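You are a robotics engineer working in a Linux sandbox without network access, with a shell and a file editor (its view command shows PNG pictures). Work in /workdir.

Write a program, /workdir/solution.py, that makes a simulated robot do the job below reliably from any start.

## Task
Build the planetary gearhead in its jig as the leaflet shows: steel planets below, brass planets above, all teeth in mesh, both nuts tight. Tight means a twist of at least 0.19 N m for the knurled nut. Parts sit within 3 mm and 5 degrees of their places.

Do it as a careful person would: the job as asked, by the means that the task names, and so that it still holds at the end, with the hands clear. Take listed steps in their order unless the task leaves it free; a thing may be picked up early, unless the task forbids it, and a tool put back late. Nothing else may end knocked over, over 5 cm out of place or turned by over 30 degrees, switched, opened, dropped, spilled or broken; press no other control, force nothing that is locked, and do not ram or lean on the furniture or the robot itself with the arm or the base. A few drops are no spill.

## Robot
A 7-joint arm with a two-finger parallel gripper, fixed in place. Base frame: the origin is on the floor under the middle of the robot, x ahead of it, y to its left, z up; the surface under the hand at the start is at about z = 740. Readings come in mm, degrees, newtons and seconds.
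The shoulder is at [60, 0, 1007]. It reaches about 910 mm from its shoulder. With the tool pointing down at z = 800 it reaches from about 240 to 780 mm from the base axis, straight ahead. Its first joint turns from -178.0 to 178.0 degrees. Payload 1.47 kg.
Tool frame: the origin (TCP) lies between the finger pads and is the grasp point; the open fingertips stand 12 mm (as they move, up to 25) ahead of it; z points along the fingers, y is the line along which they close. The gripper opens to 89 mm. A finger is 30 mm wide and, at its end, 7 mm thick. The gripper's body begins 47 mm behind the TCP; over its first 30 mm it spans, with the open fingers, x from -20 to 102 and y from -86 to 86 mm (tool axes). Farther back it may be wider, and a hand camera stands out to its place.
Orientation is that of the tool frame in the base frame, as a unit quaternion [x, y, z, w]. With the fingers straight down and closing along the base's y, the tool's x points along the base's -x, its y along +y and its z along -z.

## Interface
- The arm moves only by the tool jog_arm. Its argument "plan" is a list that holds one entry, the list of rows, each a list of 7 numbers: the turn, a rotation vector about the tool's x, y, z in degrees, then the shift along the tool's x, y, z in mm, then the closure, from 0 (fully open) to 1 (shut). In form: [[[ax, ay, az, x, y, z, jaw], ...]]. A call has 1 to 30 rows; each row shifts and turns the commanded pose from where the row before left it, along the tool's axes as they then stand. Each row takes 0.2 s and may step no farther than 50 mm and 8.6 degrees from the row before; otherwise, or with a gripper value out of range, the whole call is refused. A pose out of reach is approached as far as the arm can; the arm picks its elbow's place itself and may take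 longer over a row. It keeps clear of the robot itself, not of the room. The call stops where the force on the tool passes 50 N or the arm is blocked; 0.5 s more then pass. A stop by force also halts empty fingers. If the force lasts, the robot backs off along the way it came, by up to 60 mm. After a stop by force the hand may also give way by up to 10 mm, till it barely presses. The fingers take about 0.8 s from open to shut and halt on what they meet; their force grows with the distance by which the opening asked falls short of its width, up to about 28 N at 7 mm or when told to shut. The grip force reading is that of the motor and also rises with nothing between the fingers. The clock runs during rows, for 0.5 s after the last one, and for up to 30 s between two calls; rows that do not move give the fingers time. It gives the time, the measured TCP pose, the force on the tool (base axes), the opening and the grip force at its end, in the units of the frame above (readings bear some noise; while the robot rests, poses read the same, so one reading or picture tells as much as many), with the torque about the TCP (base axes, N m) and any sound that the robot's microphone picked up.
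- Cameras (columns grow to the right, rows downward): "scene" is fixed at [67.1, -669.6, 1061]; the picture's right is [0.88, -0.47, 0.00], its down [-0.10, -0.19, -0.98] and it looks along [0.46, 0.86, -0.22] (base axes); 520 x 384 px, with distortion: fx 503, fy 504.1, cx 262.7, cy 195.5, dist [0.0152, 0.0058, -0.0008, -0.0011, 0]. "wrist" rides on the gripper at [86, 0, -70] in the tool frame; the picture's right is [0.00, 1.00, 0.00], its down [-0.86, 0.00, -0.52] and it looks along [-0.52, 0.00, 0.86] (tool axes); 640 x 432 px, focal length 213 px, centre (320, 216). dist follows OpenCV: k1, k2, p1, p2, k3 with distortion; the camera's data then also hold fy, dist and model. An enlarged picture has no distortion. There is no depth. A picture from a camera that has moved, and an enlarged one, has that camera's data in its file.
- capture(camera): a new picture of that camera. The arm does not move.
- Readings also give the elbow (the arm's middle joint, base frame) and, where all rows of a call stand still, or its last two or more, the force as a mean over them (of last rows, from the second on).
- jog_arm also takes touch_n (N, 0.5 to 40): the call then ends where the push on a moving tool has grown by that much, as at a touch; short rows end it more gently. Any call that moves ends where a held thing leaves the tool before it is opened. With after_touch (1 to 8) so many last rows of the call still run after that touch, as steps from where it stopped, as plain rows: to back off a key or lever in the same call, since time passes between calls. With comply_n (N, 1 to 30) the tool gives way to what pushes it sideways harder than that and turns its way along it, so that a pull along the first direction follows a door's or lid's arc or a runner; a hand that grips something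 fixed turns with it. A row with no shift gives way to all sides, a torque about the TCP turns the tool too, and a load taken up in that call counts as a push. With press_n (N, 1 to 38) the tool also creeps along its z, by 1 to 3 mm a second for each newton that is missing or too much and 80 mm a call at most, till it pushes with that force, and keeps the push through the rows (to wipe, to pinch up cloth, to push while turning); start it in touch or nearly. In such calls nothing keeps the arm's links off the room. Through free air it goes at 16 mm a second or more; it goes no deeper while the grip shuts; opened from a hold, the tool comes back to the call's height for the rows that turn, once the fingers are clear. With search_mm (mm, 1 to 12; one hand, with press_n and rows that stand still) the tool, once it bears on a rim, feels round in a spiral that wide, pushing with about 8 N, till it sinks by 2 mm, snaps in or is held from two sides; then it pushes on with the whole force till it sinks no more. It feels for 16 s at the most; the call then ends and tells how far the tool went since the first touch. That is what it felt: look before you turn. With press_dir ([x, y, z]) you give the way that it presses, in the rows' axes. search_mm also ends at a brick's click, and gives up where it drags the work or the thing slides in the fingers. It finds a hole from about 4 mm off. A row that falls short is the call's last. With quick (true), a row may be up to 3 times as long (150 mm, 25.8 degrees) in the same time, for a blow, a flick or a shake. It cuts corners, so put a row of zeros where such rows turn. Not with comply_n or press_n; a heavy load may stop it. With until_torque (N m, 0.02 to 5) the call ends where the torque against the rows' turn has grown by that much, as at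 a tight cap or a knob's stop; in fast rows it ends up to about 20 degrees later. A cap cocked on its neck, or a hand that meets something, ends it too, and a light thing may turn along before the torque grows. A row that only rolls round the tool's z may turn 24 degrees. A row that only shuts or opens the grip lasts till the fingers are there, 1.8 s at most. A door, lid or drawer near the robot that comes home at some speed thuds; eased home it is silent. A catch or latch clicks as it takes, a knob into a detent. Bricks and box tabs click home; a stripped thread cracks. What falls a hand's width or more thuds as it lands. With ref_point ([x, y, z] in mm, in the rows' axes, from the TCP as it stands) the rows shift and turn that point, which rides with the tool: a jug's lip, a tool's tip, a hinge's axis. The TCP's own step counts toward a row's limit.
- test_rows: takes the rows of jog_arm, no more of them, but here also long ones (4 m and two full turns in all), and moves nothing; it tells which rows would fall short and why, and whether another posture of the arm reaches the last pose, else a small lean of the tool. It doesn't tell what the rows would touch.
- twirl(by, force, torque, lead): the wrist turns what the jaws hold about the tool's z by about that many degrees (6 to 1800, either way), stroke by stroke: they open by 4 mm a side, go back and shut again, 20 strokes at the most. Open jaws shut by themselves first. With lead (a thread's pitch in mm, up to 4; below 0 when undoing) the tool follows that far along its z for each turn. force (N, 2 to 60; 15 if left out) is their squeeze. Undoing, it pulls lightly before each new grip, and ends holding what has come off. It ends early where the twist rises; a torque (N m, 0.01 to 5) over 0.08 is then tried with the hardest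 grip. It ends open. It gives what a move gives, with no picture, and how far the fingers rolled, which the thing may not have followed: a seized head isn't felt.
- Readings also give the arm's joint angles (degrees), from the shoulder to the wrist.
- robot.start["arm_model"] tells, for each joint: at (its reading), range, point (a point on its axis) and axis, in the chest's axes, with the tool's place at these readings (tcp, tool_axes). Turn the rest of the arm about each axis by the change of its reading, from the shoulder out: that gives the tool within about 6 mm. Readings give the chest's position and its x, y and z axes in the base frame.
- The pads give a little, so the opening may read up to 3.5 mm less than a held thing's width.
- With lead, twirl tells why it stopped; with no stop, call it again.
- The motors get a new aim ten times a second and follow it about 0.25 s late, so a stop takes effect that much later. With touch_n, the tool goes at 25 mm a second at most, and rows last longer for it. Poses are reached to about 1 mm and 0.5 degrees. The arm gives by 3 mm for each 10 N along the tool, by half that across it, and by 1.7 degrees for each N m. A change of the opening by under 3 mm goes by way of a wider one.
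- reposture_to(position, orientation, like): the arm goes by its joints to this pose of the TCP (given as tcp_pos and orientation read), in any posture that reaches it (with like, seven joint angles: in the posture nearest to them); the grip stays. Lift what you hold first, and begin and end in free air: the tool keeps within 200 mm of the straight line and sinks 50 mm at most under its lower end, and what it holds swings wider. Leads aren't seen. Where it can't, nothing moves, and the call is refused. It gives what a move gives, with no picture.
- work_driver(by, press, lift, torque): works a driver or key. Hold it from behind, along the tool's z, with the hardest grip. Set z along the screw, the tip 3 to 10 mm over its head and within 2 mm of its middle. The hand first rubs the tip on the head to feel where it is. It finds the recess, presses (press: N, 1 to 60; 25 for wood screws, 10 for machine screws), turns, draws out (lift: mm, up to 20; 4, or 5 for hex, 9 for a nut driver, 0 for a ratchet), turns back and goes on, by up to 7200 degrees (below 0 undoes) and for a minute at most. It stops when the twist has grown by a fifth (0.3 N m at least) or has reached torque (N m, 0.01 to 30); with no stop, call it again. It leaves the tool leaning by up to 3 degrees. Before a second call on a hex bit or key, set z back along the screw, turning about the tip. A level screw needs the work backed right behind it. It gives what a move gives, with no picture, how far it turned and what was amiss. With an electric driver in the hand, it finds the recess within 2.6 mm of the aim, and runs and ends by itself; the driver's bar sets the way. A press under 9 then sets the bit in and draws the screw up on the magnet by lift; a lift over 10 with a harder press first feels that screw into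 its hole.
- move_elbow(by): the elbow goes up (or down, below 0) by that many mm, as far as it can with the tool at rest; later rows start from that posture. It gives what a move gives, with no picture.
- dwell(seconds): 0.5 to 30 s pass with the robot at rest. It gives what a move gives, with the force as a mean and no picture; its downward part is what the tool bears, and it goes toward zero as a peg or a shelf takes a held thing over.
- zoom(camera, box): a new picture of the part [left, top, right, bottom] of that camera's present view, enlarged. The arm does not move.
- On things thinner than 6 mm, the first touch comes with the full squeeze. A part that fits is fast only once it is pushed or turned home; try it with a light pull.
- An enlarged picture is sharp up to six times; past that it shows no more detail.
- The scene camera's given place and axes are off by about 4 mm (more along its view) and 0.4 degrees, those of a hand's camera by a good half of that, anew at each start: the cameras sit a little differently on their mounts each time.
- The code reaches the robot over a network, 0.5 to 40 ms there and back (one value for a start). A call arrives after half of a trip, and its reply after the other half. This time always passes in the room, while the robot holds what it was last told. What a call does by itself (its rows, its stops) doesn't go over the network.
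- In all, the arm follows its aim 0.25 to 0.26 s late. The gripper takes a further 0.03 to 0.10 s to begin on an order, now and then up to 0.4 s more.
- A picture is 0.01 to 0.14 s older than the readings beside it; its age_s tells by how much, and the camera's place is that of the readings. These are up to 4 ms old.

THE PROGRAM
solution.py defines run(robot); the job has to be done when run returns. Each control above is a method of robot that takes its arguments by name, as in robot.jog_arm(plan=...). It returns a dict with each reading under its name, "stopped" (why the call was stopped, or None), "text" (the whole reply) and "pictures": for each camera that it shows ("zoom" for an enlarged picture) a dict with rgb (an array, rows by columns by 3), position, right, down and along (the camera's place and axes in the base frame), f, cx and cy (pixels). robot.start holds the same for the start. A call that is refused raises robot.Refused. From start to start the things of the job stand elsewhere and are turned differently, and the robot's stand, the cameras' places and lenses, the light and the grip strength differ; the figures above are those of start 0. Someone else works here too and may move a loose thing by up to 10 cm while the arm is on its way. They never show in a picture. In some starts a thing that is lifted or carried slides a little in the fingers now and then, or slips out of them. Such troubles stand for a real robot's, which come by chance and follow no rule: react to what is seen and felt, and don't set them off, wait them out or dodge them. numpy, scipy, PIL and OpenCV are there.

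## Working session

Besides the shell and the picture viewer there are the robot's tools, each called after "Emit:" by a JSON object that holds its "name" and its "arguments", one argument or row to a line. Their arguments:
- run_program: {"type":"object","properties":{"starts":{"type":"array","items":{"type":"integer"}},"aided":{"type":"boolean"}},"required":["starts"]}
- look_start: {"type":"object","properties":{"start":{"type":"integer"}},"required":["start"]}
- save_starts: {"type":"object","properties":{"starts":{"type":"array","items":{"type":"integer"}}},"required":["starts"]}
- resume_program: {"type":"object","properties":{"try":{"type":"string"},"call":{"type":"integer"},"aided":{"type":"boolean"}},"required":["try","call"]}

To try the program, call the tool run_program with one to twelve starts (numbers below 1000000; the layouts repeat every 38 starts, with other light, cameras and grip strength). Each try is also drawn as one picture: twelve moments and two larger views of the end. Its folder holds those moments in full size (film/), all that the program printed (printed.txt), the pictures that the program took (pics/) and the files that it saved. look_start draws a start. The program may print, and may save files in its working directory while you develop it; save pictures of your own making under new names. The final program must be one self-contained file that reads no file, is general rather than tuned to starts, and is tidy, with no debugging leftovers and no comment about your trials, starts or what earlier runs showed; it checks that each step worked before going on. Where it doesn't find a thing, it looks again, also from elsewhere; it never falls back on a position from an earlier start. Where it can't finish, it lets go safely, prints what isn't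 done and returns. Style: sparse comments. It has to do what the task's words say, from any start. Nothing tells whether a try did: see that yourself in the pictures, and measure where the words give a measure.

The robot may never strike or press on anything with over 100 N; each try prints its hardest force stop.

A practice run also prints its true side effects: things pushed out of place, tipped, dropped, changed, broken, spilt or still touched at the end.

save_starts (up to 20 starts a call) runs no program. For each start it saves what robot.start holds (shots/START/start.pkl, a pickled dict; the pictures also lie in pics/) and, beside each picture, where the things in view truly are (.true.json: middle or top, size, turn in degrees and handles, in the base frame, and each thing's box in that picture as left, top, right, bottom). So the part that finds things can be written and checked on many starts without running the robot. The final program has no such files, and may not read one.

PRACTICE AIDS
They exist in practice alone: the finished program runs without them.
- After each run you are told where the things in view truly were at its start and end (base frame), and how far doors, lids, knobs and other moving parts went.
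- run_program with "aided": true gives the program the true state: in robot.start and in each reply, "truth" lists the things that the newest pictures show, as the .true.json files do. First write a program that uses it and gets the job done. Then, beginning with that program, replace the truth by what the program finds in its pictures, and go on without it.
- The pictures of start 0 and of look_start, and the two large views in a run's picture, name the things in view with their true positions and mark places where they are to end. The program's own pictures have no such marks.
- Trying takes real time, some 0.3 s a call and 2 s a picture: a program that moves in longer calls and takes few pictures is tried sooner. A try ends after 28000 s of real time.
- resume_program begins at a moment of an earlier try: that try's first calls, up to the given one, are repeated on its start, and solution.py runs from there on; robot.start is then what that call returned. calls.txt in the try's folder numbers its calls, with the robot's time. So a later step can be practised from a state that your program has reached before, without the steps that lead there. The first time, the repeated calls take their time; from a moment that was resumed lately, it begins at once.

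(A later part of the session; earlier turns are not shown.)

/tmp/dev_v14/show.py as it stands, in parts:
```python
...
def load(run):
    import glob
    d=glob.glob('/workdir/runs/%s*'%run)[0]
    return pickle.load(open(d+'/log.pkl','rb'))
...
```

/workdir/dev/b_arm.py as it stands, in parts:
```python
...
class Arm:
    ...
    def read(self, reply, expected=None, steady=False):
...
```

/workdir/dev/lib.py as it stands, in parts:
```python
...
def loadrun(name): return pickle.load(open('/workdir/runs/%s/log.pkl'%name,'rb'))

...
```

```bash
cd /workdir; awk -F'[][]' '$2>=730 && $2<=1230' runs/018_start5/printed.txt | grep -v "^\[[0-9]*\] \(hand\|hold\|stock\)" | sed 's/np.float64//g' | cut -c1-230 | head -110
```

```text
[732] plan cover 0.33 0.04 180 0 -180
[734] before cover [ 504.35 -218.45  740.14] [-0.45 -0.04  0.  ] 0.04 fit 1.08
[739] gripped [-0.39 -0.25 -0.23] 60.0 [-0.18  0.16 -0.04]
[743] TROUBLE Trouble('the input cover slipped out of the fingers') 
[748] inspect cover [-1.8   1.16 -2.66] yaw -0.09 tilt 3.59 fit 0.0
[752] inspect cover [ 2.14 -0.06 -3.13] yaw 0.03 tilt 3.3 fit 0.0
[764] scan cover [539.26 -49.51 785.15] 52.54
[788] unwound [39.0, -5.6, 9.2, 112.5, 0.9, 73.2, 92.8]
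[796] unwound [-17.6, -5.5, -1.0, 112.8, -0.1, 72.6, -63.7]
[798] scan cover [366.43 -81.19 752.  ] 41.35
[806] scan cover [714.3  -31.01 752.  ] 41.35 | [715.84 -28.29 745.08] tilt 179 fit 1.22
[806] make room cover 1.37 -122.73 [ 27.9  -18.13   0.  ] [12.57  0.   18.75] ((62.0), (85.00000000000003), (34.4077177283441)) 59.8
[808] before cover [716.   -26.75 751.13] [0.19 1.55 0.  ] -0.36 fit 1.36
[812] gripped [-0.16  0.35  0.08] 60.0 [ 0.05  0.01 -0.03]
[817] set down [ 0.98 -0.48 -1.44] [669.37 118.57 775.77] -81.0 [-61.24  -9.7    0.  ] [53.0, 72.5, -42.4, 66.3, -17.5, 73.7, 117.8]
[820] TRUTH set down cover [([662.0, 77.0, 746.0], 180)]
[822] unwound [11.9, -5.4, 0.5, 112.5, 0.3, 73.0, 93.4]
[834] scan cover [663.54  74.76 752.  ] 41.35 | [661.48  77.56 745.79] tilt 179 fit 1.20 | [661.52  77.4  755.98] tilt 170 fit 0.71
[834] make room cover 1.36 60.98 [-29.67  15.49   0.  ] [12.57 -0.   18.75] ((62.0), (85.00000000000003), (35.37590261421662)) 59.8
[836] before cover [661.48  77.02 751.84] [ 0.05 -0.62 -0.  ] 0.21 fit 1.33
[840] gripped [-0.18  0.2  -0.23] 59.7 [-0.02 -0.13  0.16]
[845] set down [-0.03  1.01 -1.02] [675.38  75.08 776.05] 99.0 [61.24  9.7   0.  ] [-38.3, 75.4, 48.7, 66.5, 10.6, 73.3, -114.2]
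[848] TRUTH set down cover [([682.0, 118.0, 746.0], 180)]
[850] unwound [5.6, -5.9, -0.2, 113.2, 0.1, 72.5, -93.7]
[862] scan cover [681.67 119.98 752.  ] 41.35 | [681.6  118.95 745.39] tilt 179 fit 1.22 | [682.23 118.   758.03] tilt 24 fit 0.50
[862] make room cover 1.4 -115.94 [ 29.8  -14.55   0.  ] [12.57  0.   18.75] ((62.0), (85.00000000000003), (35.062763140691)) 59.8
[864] before cover [681.3  119.28 751.44] [-0.29  0.34  0.  ] -1.52 fit 1.4
[868] gripped [-0.54 -0.31  0.26] 59.9 [ 0.   -0.13  0.04]
[873] TROUBLE Trouble('the input cover slipped out of the fingers') 
[886] scan cover [683.06 116.04 752.  ] 41.35 | [682.12 118.47 745.45] tilt 178 fit 1.24 | [685.48 117.04 760.18] tilt 164 fit 0.53
[886] make room cover 1.42 -116.7 [ 23.5  -13.35   0.  ] [12.48  0.   18.81] ((62.0), (91.0), (35.30011584679668)) 59.8
[888] before cover [681.93 119.13 751.5 ] [-0.07  0.6   0.  ] -1.16 fit 1.34
[893] gripped [-0.38 -0.01  0.47] 60.1 [-0.11  0.2   0.15]
[898] set down [-0.11  0.09 -1.27] [662.56 151.   777.1 ] -78.0 [-60.65 -12.89   0.  ] [57.9, 74.1, -46.0, 66.3, -13.9, 73.6, 115.6]
[901] TRUTH set down cover [([653.0, 116.0, 746.0], 180)]
[903] unwound [15.3, -5.9, 0.2, 112.9, 0.1, 72.9, 93.3]
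[915] scan cover [653.94 114.06 752.  ] 41.35 | [652.06 116.76 745.27] tilt 179 fit 1.20 | [651.99 115.21 759.5 ] tilt 144 fit 0.60
[915] make room cover 1.32 -42.43 [21.82 23.88 -0.  ] [12.57 -0.   16.75] ((62.0), (85.0), (33.596596957122664)) 59.8
[917] before cover [651.82 117.28 751.32] [-0.19  0.47  0.  ] -0.84 fit 1.24
[921] gripped [-0.29 -0.59  0.08] 60.0 [-0.33 -0.17  1.18]
[926] set down [-0.16 -0.2  -0.2 ] [662.31 148.79 775.54] -78.0 [-60.65 -12.89   0.  ] [47.7, 67.0, -26.6, 66.0, -33.5, 77.8, 125.0]
[929] TRUTH set down cover [([687.0, 128.0, 747.0], 179)]
[941] scan cover [687.19 124.29 752.  ] 41.35 | [686.09 127.9  744.91] tilt 179 fit 1.19 | [690.82 127.4  759.28] tilt 168 fit 0.55
[941] make room cover 1.42 -116.09 [ 23.55 -12.36   0.  ] [12.48 -0.   18.81] ((62.0), (91.0), (38.55823167466169)) 59.8
[943] before cover [685.8  128.97 750.96] [-0.24  0.99  0.  ] -0.31 fit 1.29
[947] gripped [-0.   -0.3   0.22] 60.1 [-0.26 -0.16 -0.06]
[952] set down [ 0.65  0.35 -1.24] [662.61 150.43 779.87] -78.0 [-60.65 -12.89   0.  ] [53.2, 69.6, -36.4, 66.6, -24.2, 75.0, 120.6]
[955] TRUTH set down cover [([663.0, 135.0, 777.0], 90)]
[957] unwound [19.7, -5.7, -3.7, 112.9, -0.6, 72.5, 94.1]
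[969] scan cover [633.23  90.83 752.  ] 41.35 | [630.51  92.96 745.8 ] tilt 179 fit 1.19 | [630.82  92.88 756.48] tilt 171 fit 0.68
[969] make room cover 1.31 -46.07 [27.61 26.59 -0.  ] [12.66 -0.   18.69] ((62.0), (78.99999999999997), (39.397223644590184)) 59.8
[971] before cover [630.24  93.04 751.85] [-0.21  0.03  0.  ] -0.59 fit 1.47
[976] gripped [-0.81 -0.08  0.52] 60.4 [ 0.15 -0.08  0.  ]
[981] set down [ 0.24 -0.09 -0.67] [669.11 119.57 779.71] -81.0 [-61.24  -9.7    0.  ] [45.4, 67.3, -27.8, 65.1, -31.8, 78.3, 123.6]
[984] TRUTH set down cover [([677.0, 102.0, 777.0], 96)]
[996] scan cover [687.94 116.29 752.  ] 41.35 | [685.63 111.08 770.33] tilt 90 fit 1.24
[996] make room cover 1.19 -51.81 [-35.08  -7.43   0.  ] [ 9.88 -0.   13.45] ((62.0), (61.000000000000014), (34.4008413143935)) 59.8
[998] before cover [681.76 116.34 770.33] [-0.51  0.22 -0.  ] 0.1 fit 1.47
[1001] gripped [ 0.22 -0.43  0.4 ] 60.1 [-0.23  0.05  0.09]
[1005] TROUBLE Trouble('the input cover slipped out of the fingers') 
[1018] scan cover [698.75  94.   752.  ] 41.35 | [696.43  96.46 745.38] tilt 179 fit 1.18 | [696.86  94.99 759.  ] tilt 29 fit 0.49
[1018] make room cover 1.37 -108.12 [ 31.09 -10.69   0.  ] [12.57  0.   18.75] ((62.0), (85.00000000000003), (34.15986888793091)) 59.8
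[1020] before cover [696.19  97.5  751.43] [-0.2   1.01  0.  ] -0.18 fit 1.36
[1023] gripped [ 0.28 -0.4  -0.42] 60.3 [-0.47  0.31  0.04]
[1028] set down [-0.03 -0.11 -1.16] [669.38 118.49 775.39] -81.0 [-61.24  -9.7    0.  ] [52.0, 71.7, -40.1, 66.2, -20.2, 74.4, 119.0]
[1031] TRUTH set down cover [([662.0, 78.0, 746.0], 180)]
[1033] unwound [13.8, -5.8, -0.9, 112.9, -0.3, 72.8, 93.9]
[1045] scan cover [663.82  76.33 752.  ] 41.35 | [661.53  78.91 745.71] tilt 179 fit 1.20
[1045] make room cover 1.36 67.45 [-31.16  12.1    0.  ] [12.57  0.   18.75] ((62.0), (85.00000000000003), (31.856782157899755)) 59.8
[1047] before cover [661.64  78.12 751.76] [ 0.16 -0.86 -0.  ] 0.41 fit 1.33
[1052] gripped [-0.36 -0.28  0.55] 59.9 [-0.57 -0.27  0.34]
[1057] set down [-0.09  0.52  0.03] [675.74  74.67 773.01] 99.0 [61.24  9.7   0.  ] [-37.8, 75.1, 47.8, 66.4, 11.4, 73.2, -114.7]
[1060] TRUTH set down cover [([684.0, 112.0, 746.0], 180)]
[1062] unwound [5.3, -5.7, 0.0, 113.2, -0.1, 72.4, -93.6]
[1074] scan cover [682.88 114.   752.  ] 41.35 | [682.91 112.63 745.32] tilt 179 fit 1.24 | [683.55 111.76 758.22] tilt 24 fit 0.51
[1074] make room cover 1.41 140.95 [-16.69 -21.02   0.  ] [ 9.48  0.   18.81] ((62.0), (91.0), (39.09571889578906)) 59.8
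[1077] before cover [683.42 111.91 751.37] [ 0.51 -0.69  0.  ] -0.03 fit 1.23
[1080] gripped [ 0.13  0.41 -0.24] 60.0 [-0.13  0.03  0.19]
[1085] set down [ 0.89 -0.21 -1.36] [675.56  76.99 780.6 ] 99.0 [61.24  9.7   0.  ] [-31.9, 69.4, 35.9, 66.3, 24.5, 75.4, -120.8]
[1088] TRUTH set down cover [([657.0, 99.0, 746.0], 180)]
[1090] unwound [5.9, -5.8, -0.6, 113.2, 0.1, 72.3, -93.9]
[1102] scan cover [657.31 101.49 752.  ] 41.35 | [656.26  99.81 745.54] tilt 179 fit 1.25 | [657.08  98.55 758.9 ] tilt 19 fit 0.47
[1102] make room cover 1.33 52.52 [-20.89  16.37   0.  ] [12.48  0.   16.81] ((62.0), (91.0), (38.60266832887296)) 59.8
[1104] before cover [656.22  99.28 751.59] [-0.03 -0.47  0.  ] 0.27 fit 1.4
[1107] gripped [-0.46  0.13  0.18] 59.4 [-0.11 -0.31  0.02]
[1112] set down [ 0.83  0.15 -0.92] [675.12  76.64 779.25] 99.0 [61.24  9.7   0.  ] [-26.5, 66.9, 26.3, 65.2, 33.4, 78.5, -124.3]
[1115] TRUTH set down cover [([679.0, 89.0, 778.0], 91)]
[1127] scan cover [713.55 130.68 752.  ] 41.35 | [714.39 129.99 745.29] tilt 179 fit 1.27
[1127] make room cover 1.33 119.03 [-29.14 -16.08   0.  ] [12.57 -0.   16.75] ((62.0), (85.0), (32.72822811860967)) 59.8
[1129] before cover [715.12 129.24 751.34] [ 0.73 -0.78  0.  ] 0.49 fit 1.36
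[1132] gripped [-0.31  0.24  1.24] 59.6 [-1.19  0.45  1.83]
[1137] set down [0.55 0.1  0.8 ] [670.8  107.69 773.73] 102.0 [60.65 12.89  0.  ] [-31.8, 72.2, 41.4, 66.3, 18.6, 74.2, -118.2]
[1140] TRUTH set down cover [([650.0, 135.0, 746.0], 180)]
[1142] unwound [9.2, -5.6, -1.0, 112.7, 0.0, 72.8, -93.5]
[1154] scan cover [650.21 136.42 752.  ] 41.35 | [649.05 135.16 745.44] tilt 179 fit 1.23
[1154] make room cover 1.33 58.07 [-23.14  14.15   0.  ] [12.48 -0.   16.81] ((62.0), (91.00000000000003), (38.61185330542634)) 59.8
[1156] before cover [648.71 134.81 751.49] [-0.33 -0.37  0.  ] -1.03 fit 1.46
[1161] gripped [0.08 0.31 0.54] 59.7 [0.33 0.03 0.29]
[1166] set down [-0.69  0.08 -1.29] [670.23 108.31 780.03] 102.0 [60.65 12.89  0.  ] [-27.6, 68.1, 33.0, 66.8, 27.3, 75.9, -122.0]
[1169] TRUTH set down cover [([672.0, 121.0, 778.0], 90)]
[1169] TROUBLE Trouble('the input cover could not be gripped') 
[1172] unwound [7.4, -5.7, 0.8, 112.9, 0.2, 72.5, -93.7]
[1184] scan cover [689.08 113.16 752.  ] 41.35 | [685.46 120.14 770.4 ] tilt 89 fit 1.21 | [707.88 115.81 769.76] tilt 99 fit 0.45
[1184] make room cover 1.19 85.54 [33.51 13.29 -0.  ] [ 9.88  0.   13.45] ((62.0), (60.999999999999986), (34.28937993577882)) 59.8
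[1186] before cover [685.6  113.63 770.38] [ 0.14 -0.46 -0.  ] -0.0 fit 1.53
[1189] gripped [-0.54  0.17 -0.22] 60.1 [ 0.4  -0.07 -0.02]
[1194] set down [1.39 0.33 0.33] [670.06 112.66 773.91] 102.0 [60.65 12.89  0.  ] [-24.5, 68.1, 28.6, 65.2, 31.7, 77.4, -123.8]
[1197] TRUTH set down cover [([667.0, 106.0, 765.0], 44)]
[1205] plan cover 0.31 0.02 0 0 0
[1207] before cover [673.1  109.9  740.14] [-0.08 -0.03 -0.  ] -0.01 fit 1.04
```

```bash
cd /workdir; for r in runs/01[578]_*; do echo == $r; grep -h "\] twirl\|\] wring" $r/printed.txt | cut -c1-330 | sed 's/The fingers rolled/FR/; s/the torque against the turn/TQ/' | awk '/wring/{n++; last=$0; next} {if(n){print "   wring x" n ": " last; n=0}; print}END{if(n)print "   wring x" n ": " last}'; done 2>&1 | cut -c1-300 | head -150
```

```text
== runs/015_start3
== runs/015_start5
[432] twirl [ -0.53 -40.09  90.29] 37.8 ['fingers rolled: 1050.0', 'strokes: 7']
[433] twirl [ -0.63 -39.79  86.89] 37.8 ['fingers rolled: 900.0', 'strokes: 6']
[434] twirl [ -0.13 -40.79  85.89] 37.9 ['fingers rolled: 235.0', 'strokes: 4', 'stopped: it turns too hard, or the strokes slip, at about 0.26 N m']
[457] twirl [ 0.17 40.6  92.69] 38.0 ['fingers rolled: 1060.0', 'strokes: 7']
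[459] twirl [-0.33 40.5  86.69] 38.0 ['fingers rolled: 900.0', 'strokes: 6']
[460] twirl [ 0.77 40.9  85.99] 38.0 ['fingers rolled: 209.0', 'strokes: 4', 'stopped: the twist at the wrist rose to the torque asked for']
[470] twirl [ -0.93 -40.4   87.09] 38.0 ['fingers rolled: 212.0', 'strokes: 4', 'stopped: the twist at the wrist rose to the torque asked for']
[480] twirl [-0.03 39.8  86.59] 38.0 ['fingers rolled: 514.0', 'strokes: 10', 'stopped: the twist at the wrist rose to the torque asked for']
== runs/015_start6
[521] twirl [ 0.26 39.39 90.75] 38.1 ['fingers rolled: 1060.0', 'strokes: 7']
[522] twirl [ 0.56 39.49 88.15] 38.1 ['fingers rolled: 920.0', 'strokes: 6']
[523] twirl [ 0.06 40.29 87.85] 38.1 ['fingers rolled: 209.0', 'strokes: 4', 'stopped: it turns too hard, or the strokes slip, at about 0.20 N m']
== runs/015_start8
[440] twirl [-0.21 39.91 91.77] 37.9 ['fingers rolled: 1060.0', 'strokes: 7']
[442] twirl [-0.51 40.41 87.57] 37.9 ['fingers rolled: 900.0', 'strokes: 6']
[443] twirl [-0.11 40.11 87.27] 37.9 ['fingers rolled: 286.0', 'strokes: 4', 'stopped: it turns too hard, or the strokes slip, at about 0.24 N m']
[483] twirl [ -0.41 -39.1   88.97] 37.9 ['fingers rolled: 1050.0', 'strokes: 7']
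[484] twirl [ -0.91 -39.5   87.37] 37.9 ['fingers rolled: 900.0', 'strokes: 6']
[485] twirl [ -0.61 -40.7   87.17] 37.9 ['fingers rolled: 419.0', 'strokes: 7']
[486] twirl [ -0.41 -40.4   87.57] 37.9 ['fingers rolled: 493.0', 'strokes: 10', 'stopped: it turns too hard, or the strokes slip, at about 0.26 N m']
[496] twirl [-0.21 39.7  86.67] 37.9 ['fingers rolled: 870.0', 'strokes: 6']
[497] twirl [-1.01 40.2  86.47] 37.9 ['fingers rolled: 389.0', 'strokes: 5', 'stopped: it turns too hard, or the strokes slip, at about 0.22 N m']
[508] twirl [ -0.41 -41.1   87.47] 37.8 ['fingers rolled: 765.0', 'strokes: 9']
[509] twirl [ -0.41 -39.8   87.77] 37.8 ['fingers rolled: 606.0', 'strokes: 10']
[510] twirl [ -0.71 -39.9   87.57] 37.8 ['fingers rolled: 930.0', 'strokes: 6']
[511] twirl [ -1.71 -39.6   87.87] 37.8 ['fingers rolled: 482.0', 'strokes: 7']
[514] twirl [ -1.51 -39.8   87.27] 37.8 ['fingers rolled: 960.0', 'strokes: 6']
[517] twirl [ -1.31 -39.5   88.37] 37.8 ['fingers rolled: 866.0', 'strokes: 7']
[534] twirl [ -1.01 -39.9   87.38] 37.2 ['fingers rolled: 323.0', 'strokes: 7', 'stopped: it turns too hard, or the strokes slip, at about 0.23 N m']
== runs/017_start16
[578] twirl [-0.12 39.07 89.03] 37.7 ['fingers rolled: 1070.0', 'strokes: 7']
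[579] twirl [ 0.48 39.27 87.03] 37.7 ['fingers rolled: 900.0', 'strokes: 6']
[580] twirl [ 0.18 39.07 86.93] 37.7 ['fingers rolled: 207.0', 'strokes: 5', 'stopped: the twist at the wrist rose to the torque asked for']
[599] twirl [ -0.32 -40.53  90.13] 37.4 ['fingers rolled: 1060.0', 'strokes: 7']
[600] twirl [ -0.72 -41.13  87.83] 37.4 ['fingers rolled: 900.0', 'strokes: 6']
[601] twirl [ -0.92 -40.83  87.33] 37.4 ['fingers rolled: 242.0', 'strokes: 4', 'stopped: the twist at the wrist rose to the torque asked for']
   wring x10: [676] wring 4 24.7 -19.26 [-0.09, 0.01, -0.08] stopped in row 4: the torque grew by the amount asked; the c
== runs/017_start19
[594] twirl [ -0.21 -39.82  90.47] 37.9 ['fingers rolled: 1080.0', 'strokes: 7']
[595] twirl [ -1.31 -38.82  88.67] 37.9 ['fingers rolled: 900.0', 'strokes: 6']
[598] twirl [ -0.31 -38.92  86.67] 37.9 ['fingers rolled: 229.0', 'strokes: 4', 'stopped: it turns too hard, or the strokes slip, at about 0.24 N m']
[619] twirl [-0.3  40.37 90.27] 37.9 ['fingers rolled: 1080.0', 'strokes: 7']
[620] twirl [ 0.2  40.97 88.87] 37.9 ['fingers rolled: 900.0', 'strokes: 6']
[623] twirl [-0.3  41.27 85.97] 37.6 ['fingers rolled: 440.0', 'strokes: 7']
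[625] twirl [ 0.2  40.87 88.57] 38.1 ['fingers rolled: 488.0', 'strokes: 8']
   wring x16: [740] wring 9 24.8 -42.39 [-0.02, 0.0, -0.07] stopped in row 8: the torque grew by the amount asked; the c
== runs/017_start3
[527] twirl [ 0.09 40.92 89.27] 38.1 ['fingers rolled: 1060.0', 'strokes: 7']
[528] twirl [ 0.39 41.02 87.47] 38.1 ['fingers rolled: 890.0', 'strokes: 6']
[529] twirl [-0.11 38.72 87.07] 38.1 ['fingers rolled: 550.0', 'strokes: 8']
[530] twirl [-0.11 40.42 87.27] 38.1 ['fingers rolled: 602.0', 'strokes: 8', 'stopped: the twist at the wrist rose to the torque asked for']
[549] twirl [ -1.5  -39.28  92.67] 38.0 ['fingers rolled: 1070.0', 'strokes: 7']
[551] twirl [ -1.1  -39.48  87.67] 38.0 ['fingers rolled: 900.0', 'strokes: 6']
[552] twirl [ -0.2  -40.08  87.47] 38.0 ['fingers rolled: 199.0', 'strokes: 4', 'stopped: it turns too hard, or the strokes slip, at about 0.25 N m']
   wring x12: [641] wring 4 24.7 -12.74 [-0.06, -0.01, -0.09] stopped in row 3: the torque grew by the amount asked; the c
== runs/017_start6
== runs/018_start10
== runs/018_start13
[635] twirl [ 0.65 39.76 90.85] 38.0 ['fingers rolled: 1060.0', 'strokes: 7']
[639] twirl [ 0.35 40.06 88.05] 38.0 ['fingers rolled: 900.0', 'strokes: 6']
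[640] twirl [ 0.55 39.06 87.75] 38.0 ['fingers rolled: 246.0', 'strokes: 4', 'stopped: it turns too hard, or the strokes slip, at about 0.22 N m']
[770] twirl [ -0.06 -41.45  89.94] 38.0 ['fingers rolled: 1060.0', 'strokes: 7']
[772] twirl [ -0.76 -40.75  87.44] 38.0 ['fingers rolled: 900.0', 'strokes: 6']
[773] twirl [ -0.46 -40.85  86.54] 38.0 ['fingers rolled: 235.0', 'strokes: 4', 'stopped: the twist at the wrist rose to the torque asked for']
   wring x11: [852] wring 4 24.9 -45.06 [0.01, -0.03, -0.1] stopped in row 8: the torque grew by the amount asked; the c
== runs/018_start5
[1316] twirl [  0.16 -39.73  88.9 ] 38.0 ['fingers rolled: 1050.0', 'strokes: 7']
[1317] twirl [ -0.34 -39.43  86.2 ] 38.0 ['fingers rolled: 900.0', 'strokes: 6']
[1318] twirl [ -1.54 -39.33  85.3 ] 38.0 ['fingers rolled: 233.0', 'strokes: 5', 'stopped: the twist at the wrist rose to the torque asked for']
[1340] twirl [-0.24 40.77 90.4 ] 37.9 ['fingers rolled: 1060.0', 'strokes: 7']
[1341] twirl [ 0.16 40.87 88.3 ] 37.9 ['fingers rolled: 900.0', 'strokes: 6']
[1342] twirl [ 0.06 41.07 88.1 ] 37.9 ['fingers rolled: 208.0', 'strokes: 4', 'stopped: the twist at the wrist rose to the torque asked for']
   wring x10: [1417] wring 4 24.5 -4.84 [0.0, 0.04, -0.13] stopped in row 3: the torque grew by the amount asked; the c
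== runs/018_start8
[601] twirl [ 0.92 40.44 91.15] 37.9 ['fingers rolled: 1060.0', 'strokes: 7']
[603] twirl [ 1.02 40.14 86.85] 37.9 ['fingers rolled: 900.0', 'strokes: 6']
[604] twirl [ 0.72 39.74 86.25] 37.9 ['fingers rolled: 580.0', 'strokes: 8', 'stopped: it turns too hard, or the strokes slip, at about 0.24 N m']
[644] twirl [ -0.38 -39.76  89.26] 38.0 ['fingers rolled: 1050.0', 'strokes: 7']
[645] twirl [ -0.98 -39.86  87.66] 38.0 ['fingers rolled: 900.0', 'strokes: 6']
[646] twirl [ -1.38 -38.76  86.96] 38.0 ['fingers rolled: 455.0', 'strokes: 8']
[648] twirl [ -1.08 -40.46  86.86] 38.0 ['fingers rolled: 1000.0', 'strokes: 7']
   wring x16: [764] wring 9 24.7 -47.91 [0.01, 0.06, 0.1] 
[778] twirl [ -0.58 -39.37  85.96] 38.0 ['fingers rolled: 900.0', 'strokes: 6']
   wring x10: [829] wring 9 24.7 -47.91 [-0.03, 0.0, 0.12] 
[845] twirl [ -0.88 -40.37  86.96] 37.8 ['fingers rolled: 370.0', 'strokes: 5', 'stopped: it turns too hard, or the strokes slip, at about 0.26 N m']
   wring x10: [897] wring 9 24.8 -47.65 [0.02, 0.05, 0.16] 
```

```bash
cd /workdir; cat > /tmp/c2.py <<'E'
exec(open('/workdir/dev/lib.py').read())
import glob,os
for d in sorted(glob.glob('/workdir/runs/01[78]_*')):
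    L,F=pickle.load(open(d+'/log.pkl','rb'));o=[]
    for n,(name,k,r) in enumerate(L):
        if name=='jog_arm' and 'until_torque' in k and not isinstance(r,str):
            nuts=[(t['yaw'],t['centre'][2]) for t in r.get('truth',[]) if 'nut' in t['name']]
            o.append('%.1f/%.2f%s'%(r['gripper_force'],r['moment'][2],'*' if r['stopped'] else ''))
    print(os.path.basename(d),*o)
L,F=loadrun('018_start8')
for n in range(640,len(L)):
    r=L[n][2]
    if L[n][0]=='zoom': print(n,[(t['yaw'],t['centre']) for t in r.get('truth',[]) if 'nut' in t['name']])
print(L[845][2]['text'])
E
OMP_NUM_THREADS=1 timeout 500 python3 /tmp/c2.py; grep -n "" runs/016_start6/printed.txt | tail -50 | cut -c1-250
```

```text
017_start16 28.1/0.16 27.5/0.29 28.5/0.20 28.0/0.18 28.0/-0.12* 28.0/0.20 27.3/0.17 28.0/0.19 27.8/0.19 27.9/-0.08*
017_start19 26.7/0.12 26.6/0.17 27.2/0.02 26.7/0.17 27.0/0.20 27.0/-0.09* 26.6/0.07 27.0/0.11 26.8/0.13 26.8/0.08 26.6/0.06 27.3/0.08 27.3/0.12 26.9/0.08 26.4/0.11 26.7/-0.07*
017_start3 24.7/0.13 25.7/0.22 24.9/0.18 25.0/0.14 24.9/0.17 24.8/0.19 24.5/-0.12* 25.0/0.14 24.7/0.13 24.8/0.10 24.9/0.16 24.9/-0.09*
017_start6
018_start10
018_start13 20.9/0.12 21.2/0.05 20.6/0.12 21.1/0.08 20.8/0.16 20.6/-0.08* 20.8/0.15 20.7/0.14 21.1/0.15 21.3/0.19 20.5/-0.10*
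018_start5 28.4/0.15 27.3/0.19 28.1/0.13 27.7/0.11 27.9/-0.09* 27.6/0.15 28.1/0.18 27.7/0.14 27.6/0.21 27.9/-0.13*
018_start8 24.8/0.11 25.1/0.17 24.8/0.10 25.2/0.10 24.8/0.19 24.6/-0.07* 24.9/0.08 25.1/0.11 25.0/0.09 24.9/0.11 24.8/0.11 24.2/0.13 25.3/0.11 24.6/0.04 25.1/0.15 24.8/0.10 24.7/0.05 24.9/0.11 24.5/0.11 25.2/0.11 24.8/0.10 25.6/0.08 24.7/0.13 24.7/0.06 24.6/0.12 24.7/0.12 25.0/0.15 24.6/0.11 24.7/0.12 24.5/0.14 25.0/0.05 24.9/0.08 24.9/0.14 25.0/0.15 24.8/0.10 25.1/0.16
642 [(-7.0, [540.0, 90.0, 857.0]), (-68.0, [540.0, 10.0, 863.0])]
652 [(-8.0, [540.0, 90.0, 857.0]), (-87.0, [540.0, 10.0, 857.0])]
654 [(-8.0, [540.0, 90.0, 857.0]), (-87.0, [540.0, 10.0, 857.0])]
656 [(-8.0, [540.0, 90.0, 857.0]), (-87.0, [540.0, 10.0, 857.0])]
658 [(-8.0, [540.0, 90.0, 857.0]), (-87.0, [540.0, 10.0, 857.0])]
660 [(-8.0, [540.0, 90.0, 857.0]), (-87.0, [540.0, 10.0, 857.0])]
662 [(-8.0, [540.0, 90.0, 857.0]), (-87.0, [540.0, 10.0, 857.0])]
704 [(-10.0, [540.0, 90.0, 857.0]), (-87.0, [540.0, 10.0, 857.0])]
706 [(-10.0, [540.0, 90.0, 857.0]), (-87.0, [540.0, 10.0, 857.0])]
768 [(-10.0, [540.0, 90.0, 857.0]), (-91.0, [540.0, 10.0, 857.0])]
770 [(-10.0, [540.0, 90.0, 857.0]), (-91.0, [540.0, 10.0, 857.0])]
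772 [(-10.0, [540.0, 90.0, 857.0]), (-91.0, [540.0, 10.0, 857.0])]
774 [(-10.0, [540.0, 90.0, 857.0]), (-91.0, [540.0, 10.0, 857.0])]
833 [(-10.0, [540.0, 90.0, 857.0]), (-98.0, [540.0, 10.0, 857.0])]
835 [(-10.0, [540.0, 90.0, 857.0]), (-98.0, [540.0, 10.0, 857.0])]
837 [(-10.0, [540.0, 90.0, 857.0]), (-98.0, [540.0, 10.0, 857.0])]
839 [(-10.0, [540.0, 90.0, 857.0]), (-98.0, [540.0, 10.0, 857.0])]
t: 1799.9
tcp_pos: [539.3, 9.4, 881.7]
orientation: [0.967, -0.253, -0.001, -0.001]
force: [-0.1, -0.4, 0.8]
mean force: [0.07, -0.01, 0.01]
moment: [-0.01, 0.0, -0.01]
finger_gap: 37.8
gripper_force: 0.0
joint angles: [6.6, 7.8, -5.7, 122.3, 1.2, 49.9, 29.5]
elbow: [152.7, 2.0, 1286.6]
chest position: [-0.0, -0.0, 1007.0]
chest axes: [[1.0, 0.0, 0.0], [0.0, 1.0, 0.0], [0.0, 0.0, 1.0]]
fingers rolled: 370.0
strokes: 5
stopped: it turns too hard, or the strokes slip, at about 0.26 N m
69:[221] hold nut [ 0.35 -0.08  0.  ] 0.85
70:[225] set down 0.04 [523.64 124.23 740.34]
71:[231] stock 12 [] nut 0.94
72:[231] plan nut 0.02 0.01 45 0 240
73:[233] before nut [523.76 123.71 740.34] [-0.07 -0.46 -0.  ] 7.89 fit 1.2
74:[236] gripped [-0.04  0.36  0.3 ] 24.8 [ 0.25 -0.24  0.05]
75:[237] hold nut [-0.11 -0.17  0.  ] 1.06
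76:[240] hand nut [ 0.02 -0.01  0.  ] [0.05 0.06 0.01] crisp 1.03 gap 24.8
77:[241] above [ 0.19 -0.46  0.48] [-0.34  0.17  0.  ]
78:[242] insert nut -0.12 [-0.07 -0.33 -0.12] [0.7 0.5 0.2]  the force on the tool changed by
79:[244] start (172.0, 863.0)
80:[245] twirl {'by': 1800, 'force': 15, 'torque': 0.28, 'lead': 1.0} (172.0, 860.0) 473.9 ['fingers rolled: 1080.0', 'strokes: 7']
81:[246] twirl {'by': 1800, 'force': 15, 'torque': 0.28, 'lead': 1.0} (5.0, 857.0) 533.5 ['fingers rolled: 890.0', 'strokes: 6']
82:[247] twirl {'by': 1800, 'force': 15, 'torque': 0.28, 'lead': 1.0} (138.0, 857.0) 569.0 ['fingers rolled: 245.0', 'strokes: 4', 'stopped: it turns too hard, or the strokes slip, at about 0.26 N m']
83:[260] manual 0 [(0.13, 137.0), (0.1, 137.0), (0.12, 137.0), (0.09, 137.0), (0.18, 136.0), (0.08, 136.0), (0.09, 136.0), (0.11, 136.0)] [ 2.4  -1.03  0.15] 24.8 22.7
84:[261] opened [0.03, 0.01, -0.03] (136.0, 857.0)
85:[272] manual 0 [(0.11, 136.0), (0.1, 135.0), (0.12, 135.0), (0.14, 135.0), (0.1, 135.0), (0.13, 135.0), (0.09, 135.0), (0.11, 134.0)] [ 1.88 -1.36  0.1 ] 24.5 22.6
86:[273] opened [0.0, 0.0, 0.02] (135.0, 857.0)
87:[285] manual 6 [(0.16, 134.0), (0.1, 134.0), (0.06, 134.0), (0.11, 134.0), (0.14, 133.0), (0.06, 133.0), (0.15, 133.0), (0.1, 133.0)] [ 0.48 -1.29 -1.19] 24.7 22.6
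88:[286] opened [-0.01, 0.02, 0.0] (133.0, 857.0)
89:[290] until 6 [-0.06, 0.02, -0.11] -24.13 (134.0, 857.0) stopped in row 6: the torque grew by the amount asked; the commanded pose is now the measured one
90:[294] until 20 [0.02, 0.04, 0.08] -59.52 (132.0, 857.0) 
91:[296] twirl {'by': 200, 'force': 60, 'torque': 0.4, 'lead': 1.0} (131.0, 857.0) 658.0 ['fingers rolled: 200.0', 'strokes: 3']
92:[308] manual 3 [(0.13, 131.0), (0.14, 131.0), (0.17, 131.0), (0.12, 131.0), (0.14, 130.0), (0.16, 130.0), (0.16, 130.0), (0.11, 130.0)] [-0.28 -0.64 -0.12] 24.9 23.0
93:[309] opened [-0.01, 0.0, 0.03] (130.0, 857.0)
94:[314] stock 11 [] nut 0.97
95:[314] plan nut 0.01 0.0 315 0 -30
96:[316] before nut [ 514.8  -269.29  740.34] [-0.39  0.23  0.  ] 9.97 fit 0.97
97:[321] gripped [ 0.02 -0.14  0.31] 24.9 [ 0.19 -0.06  0.14]
98:[322] hold nut [ 0.43  0.2  -0.  ] 1.01
99:[325] hand nut [ 0.01  0.   -0.  ] [-0.03 -0.01  0.01] crisp 1.1 gap 24.9
100:[326] above [ 0.13  0.14 -0.07] [-0.01 -0.14  0.  ]
101:[327] insert nut 5.83 [ 0.14 -0.68  5.83] [-0.7 -0.4 -0.1]  the force on the tool changed by
102:[328] press {'comply_n': 1} -0.37 [-0.12 -0.93 -0.37] [-1.46 -0.41  4.11] 
103:[329] hand nut [-0.01  0.   -0.  ] [-0.02 -0.    0.01] crisp 1.11 gap 24.9
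104:[331] start (143.0, 863.0)
105:[332] twirl {'by': 1800, 'force': 6, 'torque': 0.12, 'lead': 1.0} (134.0, 860.0) 764.2 ['fingers rolled: 1090.0', 'strokes: 7']
106:[333] twirl {'by': 1800, 'force': 6, 'torque': 0.12, 'lead': 1.0} (133.0, 857.0) 840.1 ['fingers rolled: 1031.0', 'strokes: 8', 'stopped: the twist at the wrist rose to the torque asked for']
107:[347] manual 0 [(0.04, 128.0), (0.11, 126.0), (0.08, 125.0), (0.09, 125.0), (0.14, 125.0), (0.1, 124.0), (0.09, 124.0), (0.07, 124.0)] [ 0.34 -2.88  0.01] 24.7 22.8
108:[348] opened [0.01, 0.01, -0.01] (124.0, 857.0)
109:[359] manual 0 [(0.09, 124.0), (0.12, 121.0), (0.09, 119.0), (0.06, 119.0), (0.07, 119.0), (0.14, 118.0), (0.11, 118.0), (0.13, 118.0)] [ 0.89 -2.13 -0.03] 24.8 22.8
110:[360] opened [-0.01, -0.01, -0.02] (118.0, 857.0)
111:[371] manual 6 [(0.06, 118.0), (0.15, 118.0), (0.13, 117.0), (0.13, 117.0), (0.08, 117.0), (0.09, 117.0), (0.09, 116.0), (0.16, 116.0)] [ 0.97 -2.08 -0.16] 24.7 23.0
112:[372] opened [-0.01, 0.02, 0.01] (116.0, 857.0)
113:[376] until 6 [0.02, -0.02, -0.09] -14.47 (117.0, 857.0) stopped in row 3: the torque grew by the amount asked; the commanded pose is now the measured one
114:[380] until 20 [0.03, 0.01, -0.13] -19.2 (117.0, 857.0) stopped in row 3: the torque grew by the amount asked; the commanded pose is now the measured one
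115:[382] twirl {'by': 200, 'force': 60, 'torque': 0.4, 'lead': 1.0} (111.0, 857.0) 919.9 ['fingers rolled: 200.0', 'strokes: 2']
116:[396] manual 3 [(0.09, 111.0), (0.09, 111.0), (0.13, 111.0), (0.15, 111.0), (0.12, 110.0), (0.06, 110.0), (0.16, 110.0), (0.12, 110.0)] [ 0.1  -0.92  0.17] 24.9 23.3
117:[397] opened [0.02, -0.02, 0.0] (110.0, 857.0)
118:real 1906 s, cpu 155
```

```bash
cd /workdir; cat > /tmp/c3.py <<'E'
exec(open('/workdir/dev/lib.py').read())
for run,a,b in (('018_start8',660,770),('018_start13',780,860),('017_start16',600,680)):
    L,F=loadrun(run);print(run)
    for n in range(a,min(b,len(L))):
        name,k,r=L[n]
        if name=='jog_arm' and 'until_torque' in k:
            q=L[n-1][2];print(n,q['tcp_pos'],'M0',q['moment'],'F0',q['force'],q['finger_gap'],'->',r['tcp_pos'],r['moment'],r['force'],r['finger_gap'],'dt %.1f'%(r['t']-q['t']),(r['stopped'] or '')[:17])
E
OMP_NUM_THREADS=1 timeout 500 python3 /tmp/c3.py; ls runs/018_start8
```

```text
018_start8
673 [540.6, 90.5, 882.2] M0 [0.0, -0.02, -0.02] F0 [1.3, -1.2, 0.0] 24.7 -> [541.1, 90.2, 882.2] [-0.02, -0.04, 0.11] [0.0, 0.6, -0.1] 24.7 dt 2.9 
680 [540.4, 90.3, 882.0] M0 [0.03, -0.01, 0.02] F0 [-1.1, 3.0, 0.0] 24.7 -> [539.6, 90.2, 881.6] [0.01, 0.06, 0.17] [-4.1, 2.0, 2.0] 24.7 dt 2.1 
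685 [539.4, 89.9, 881.9] M0 [-0.02, 0.01, 0.04] F0 [-1.7, -0.1, 0.6] 24.7 -> [539.9, 90.3, 881.5] [0.01, 0.01, 0.1] [-0.3, 0.5, 0.8] 24.7 dt 2.1 
690 [539.9, 89.8, 881.4] M0 [-0.02, 0.02, 0.06] F0 [0.5, 0.8, 0.8] 24.8 -> [541.2, 90.2, 881.8] [0.0, 0.0, 0.1] [-1.0, 0.0, 0.6] 24.8 dt 2.1 
695 [540.0, 90.1, 882.0] M0 [-0.05, -0.01, 0.09] F0 [0.1, 1.7, 0.1] 24.8 -> [540.6, 90.1, 881.9] [0.05, -0.04, 0.19] [0.5, 3.1, 0.2] 24.8 dt 2.9 
700 [539.7, 90.0, 882.2] M0 [-0.03, 0.01, 0.08] F0 [-0.6, 1.3, 0.0] 24.7 -> [541.4, 89.6, 882.0] [0.0, -0.01, -0.07] [-0.1, 0.8, -0.1] 24.7 dt 2.9 stopped in row 8:
715 [539.8, 9.0, 882.0] M0 [-0.04, 0.01, -0.01] F0 [-1.2, 1.1, 0.4] 24.8 -> [540.2, 9.4, 881.7] [0.04, 0.02, 0.08] [-0.8, 1.6, 0.3] 24.8 dt 2.6 
720 [539.5, 9.5, 882.1] M0 [0.0, 0.02, -0.01] F0 [-1.8, -0.9, 0.0] 24.7 -> [539.7, 9.6, 881.9] [-0.04, 0.01, 0.11] [-1.0, -0.8, 0.2] 24.7 dt 2.9 
725 [540.1, 9.9, 881.4] M0 [-0.08, 0.02, 0.03] F0 [1.2, 0.7, 0.7] 24.7 -> [540.7, 9.4, 881.3] [-0.02, -0.02, 0.09] [1.8, -3.8, -0.3] 24.7 dt 2.9 
730 [539.6, 9.8, 881.7] M0 [0.02, -0.02, -0.09] F0 [-0.5, 0.0, 0.8] 24.8 -> [539.6, 9.6, 881.6] [0.03, 0.04, 0.11] [-2.0, -2.7, 0.7] 24.8 dt 2.9 
735 [540.4, 10.0, 882.1] M0 [0.07, -0.01, -0.03] F0 [-0.2, -1.3, 0.5] 24.9 -> [539.1, 10.1, 881.9] [-0.01, 0.02, 0.11] [-0.8, 0.1, 0.5] 24.9 dt 3.3 
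740 [540.6, 9.9, 881.4] M0 [0.07, 0.04, -0.06] F0 [0.7, -0.2, -0.1] 25.0 -> [540.2, 9.5, 881.3] [0.0, -0.02, 0.13] [1.2, -0.8, -0.6] 25.0 dt 2.9 
747 [539.5, 9.7, 881.5] M0 [-0.03, 0.05, 0.02] F0 [0.0, -1.6, 0.6] 25.1 -> [539.8, 9.6, 881.6] [-0.03, 0.0, 0.11] [1.1, -2.2, -0.1] 25.1 dt 3.0 
753 [540.4, 9.5, 881.9] M0 [-0.01, -0.01, 0.05] F0 [0.4, 0.8, -0.6] 24.9 -> [539.4, 10.2, 882.0] [0.0, -0.07, 0.04] [-2.1, -1.5, 0.4] 24.9 dt 3.4 
759 [540.1, 9.7, 881.9] M0 [-0.05, 0.01, 0.02] F0 [-0.3, -0.3, 0.6] 24.7 -> [539.9, 9.9, 882.2] [-0.05, 0.01, 0.15] [-1.5, -2.4, 0.0] 24.7 dt 2.9 
764 [540.4, 9.6, 881.6] M0 [-0.05, -0.01, 0.0] F0 [0.5, 0.9, -0.4] 24.7 -> [539.2, 10.7, 881.6] [0.01, 0.06, 0.1] [-2.9, 0.6, 1.4] 24.7 dt 3.4 
018_start13
789 [539.7, 89.9, 881.8] M0 [-0.01, -0.03, -0.07] F0 [1.8, -0.6, 0.6] 24.9 -> [540.1, 90.1, 881.7] [-0.01, -0.03, 0.12] [0.1, -0.5, -0.5] 24.9 dt 2.5 
796 [539.8, 90.6, 881.0] M0 [-0.01, 0.03, -0.03] F0 [1.1, -1.2, -0.1] 24.8 -> [540.3, 90.1, 881.3] [0.01, 0.01, 0.05] [1.4, -1.3, -0.3] 24.8 dt 2.2 
801 [539.7, 90.2, 882.1] M0 [-0.02, -0.05, -0.02] F0 [0.4, -0.8, -0.3] 25.2 -> [539.1, 90.6, 881.9] [0.02, 0.05, 0.12] [-1.1, 0.8, 0.3] 25.2 dt 2.6 
808 [540.0, 90.2, 881.6] M0 [0.01, -0.01, 0.0] F0 [0.7, -1.5, 0.4] 24.9 -> [539.7, 90.6, 881.6] [-0.01, 0.01, 0.08] [0.4, -1.0, 0.0] 24.9 dt 2.1 
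813 [540.1, 90.6, 881.0] M0 [-0.01, 0.02, 0.03] F0 [0.8, -0.9, -0.2] 24.8 -> [539.7, 91.0, 881.3] [0.04, 0.0, 0.16] [-2.0, 0.6, -0.1] 24.8 dt 3.0 
818 [539.9, 90.5, 881.4] M0 [-0.06, 0.0, 0.03] F0 [-0.2, 0.8, 0.1] 24.7 -> [540.3, 90.3, 881.5] [0.01, 0.01, -0.08] [0.8, 0.3, 0.8] 24.7 dt 3.5 stopped in row 8:
832 [539.8, 10.8, 882.0] M0 [0.03, -0.01, -0.03] F0 [-1.0, 0.9, 0.3] 24.6 -> [540.3, 10.4, 881.8] [-0.04, -0.05, 0.15] [1.4, -2.2, -0.5] 24.6 dt 2.5 
837 [540.2, 10.8, 881.9] M0 [0.02, 0.0, -0.01] F0 [0.9, 0.3, -0.2] 24.7 -> [539.5, 10.4, 881.7] [0.04, 0.03, 0.14] [0.6, 0.1, 0.8] 24.7 dt 2.7 
842 [540.2, 10.7, 881.4] M0 [0.04, 0.03, 0.0] F0 [-1.3, 0.8, 0.5] 25.0 -> [540.6, 9.8, 881.4] [0.02, 0.0, 0.15] [-0.5, 0.1, 0.4] 25.0 dt 3.0 
847 [540.1, 10.6, 881.9] M0 [-0.05, 0.0, -0.02] F0 [0.1, -0.1, 0.2] 24.6 -> [540.5, 9.9, 881.8] [0.0, -0.01, 0.19] [0.1, 0.1, -0.5] 24.6 dt 2.9 
852 [540.2, 10.5, 882.0] M0 [-0.07, -0.02, 0.0] F0 [0.2, -0.6, 0.4] 24.9 -> [539.8, 10.2, 882.1] [0.01, -0.03, -0.1] [-0.4, -0.2, 0.0] 24.9 dt 3.8 stopped in row 8:
017_start16
616 [590.7, 90.5, 881.7] M0 [-0.05, -0.02, -0.02] F0 [0.2, -1.1, 0.7] 24.7 -> [590.5, 89.9, 881.9] [-0.02, 0.01, 0.16] [0.0, -2.3, 0.0] 24.7 dt 2.9 
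621 [590.9, 90.3, 882.2] M0 [-0.02, -0.04, 0.05] F0 [1.3, -0.5, 0.4] 24.7 -> [591.0, 89.6, 882.0] [-0.07, 0.0, 0.29] [2.5, -2.3, -0.2] 24.7 dt 2.9 
628 [590.3, 90.0, 882.5] M0 [-0.06, -0.01, 0.03] F0 [1.2, -1.7, -0.1] 24.9 -> [589.9, 90.2, 881.9] [0.02, -0.02, 0.2] [0.6, -1.3, 2.8] 24.9 dt 3.3 
634 [590.5, 90.4, 882.2] M0 [0.09, -0.02, -0.07] F0 [-0.3, 0.3, -0.3] 24.9 -> [590.5, 90.3, 882.1] [0.01, 0.05, 0.18] [0.2, 1.8, 0.3] 24.9 dt 3.4 
640 [590.8, 90.7, 882.5] M0 [0.04, -0.03, -0.05] F0 [0.8, -2.2, 0.9] 25.1 -> [590.7, 90.9, 882.4] [-0.01, 0.01, -0.12] [-2.9, -0.9, 0.3] 25.1 dt 1.1 stopped in row 3:
654 [590.4, 10.2, 881.8] M0 [0.04, 0.0, -0.08] F0 [0.4, 1.2, -0.5] 24.6 -> [589.4, 10.3, 881.8] [-0.01, -0.01, 0.2] [-0.9, 0.7, -1.3] 24.6 dt 2.9 
659 [590.0, 10.4, 881.8] M0 [-0.06, -0.01, 0.12] F0 [0.1, 0.0, 0.2] 25.0 -> [589.5, 10.3, 881.7] [0.01, 0.0, 0.17] [0.3, -0.9, -0.4] 25.0 dt 2.6 
664 [590.6, 10.8, 882.4] M0 [-0.07, -0.02, 0.03] F0 [1.1, 2.3, 0.5] 24.7 -> [590.3, 10.1, 882.3] [0.01, 0.0, 0.19] [-0.3, 0.6, -0.7] 24.7 dt 2.5 
669 [589.7, 10.4, 882.0] M0 [-0.15, 0.0, 0.07] F0 [-1.1, -1.5, 0.4] 24.7 -> [590.1, 10.1, 882.0] [0.02, 0.02, 0.19] [-0.6, -1.4, 0.0] 24.7 dt 2.6 
676 [590.5, 10.5, 882.1] M0 [-0.05, -0.04, -0.03] F0 [1.0, -1.3, 0.4] 24.7 -> [591.1, 10.4, 881.8] [-0.09, 0.01, -0.08] [0.1, -0.8, -0.3] 24.7 dt 2.0 stopped in row 4:
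calls.txt
film
film.png
log.pkl
pics
printed.txt
solution.py
```

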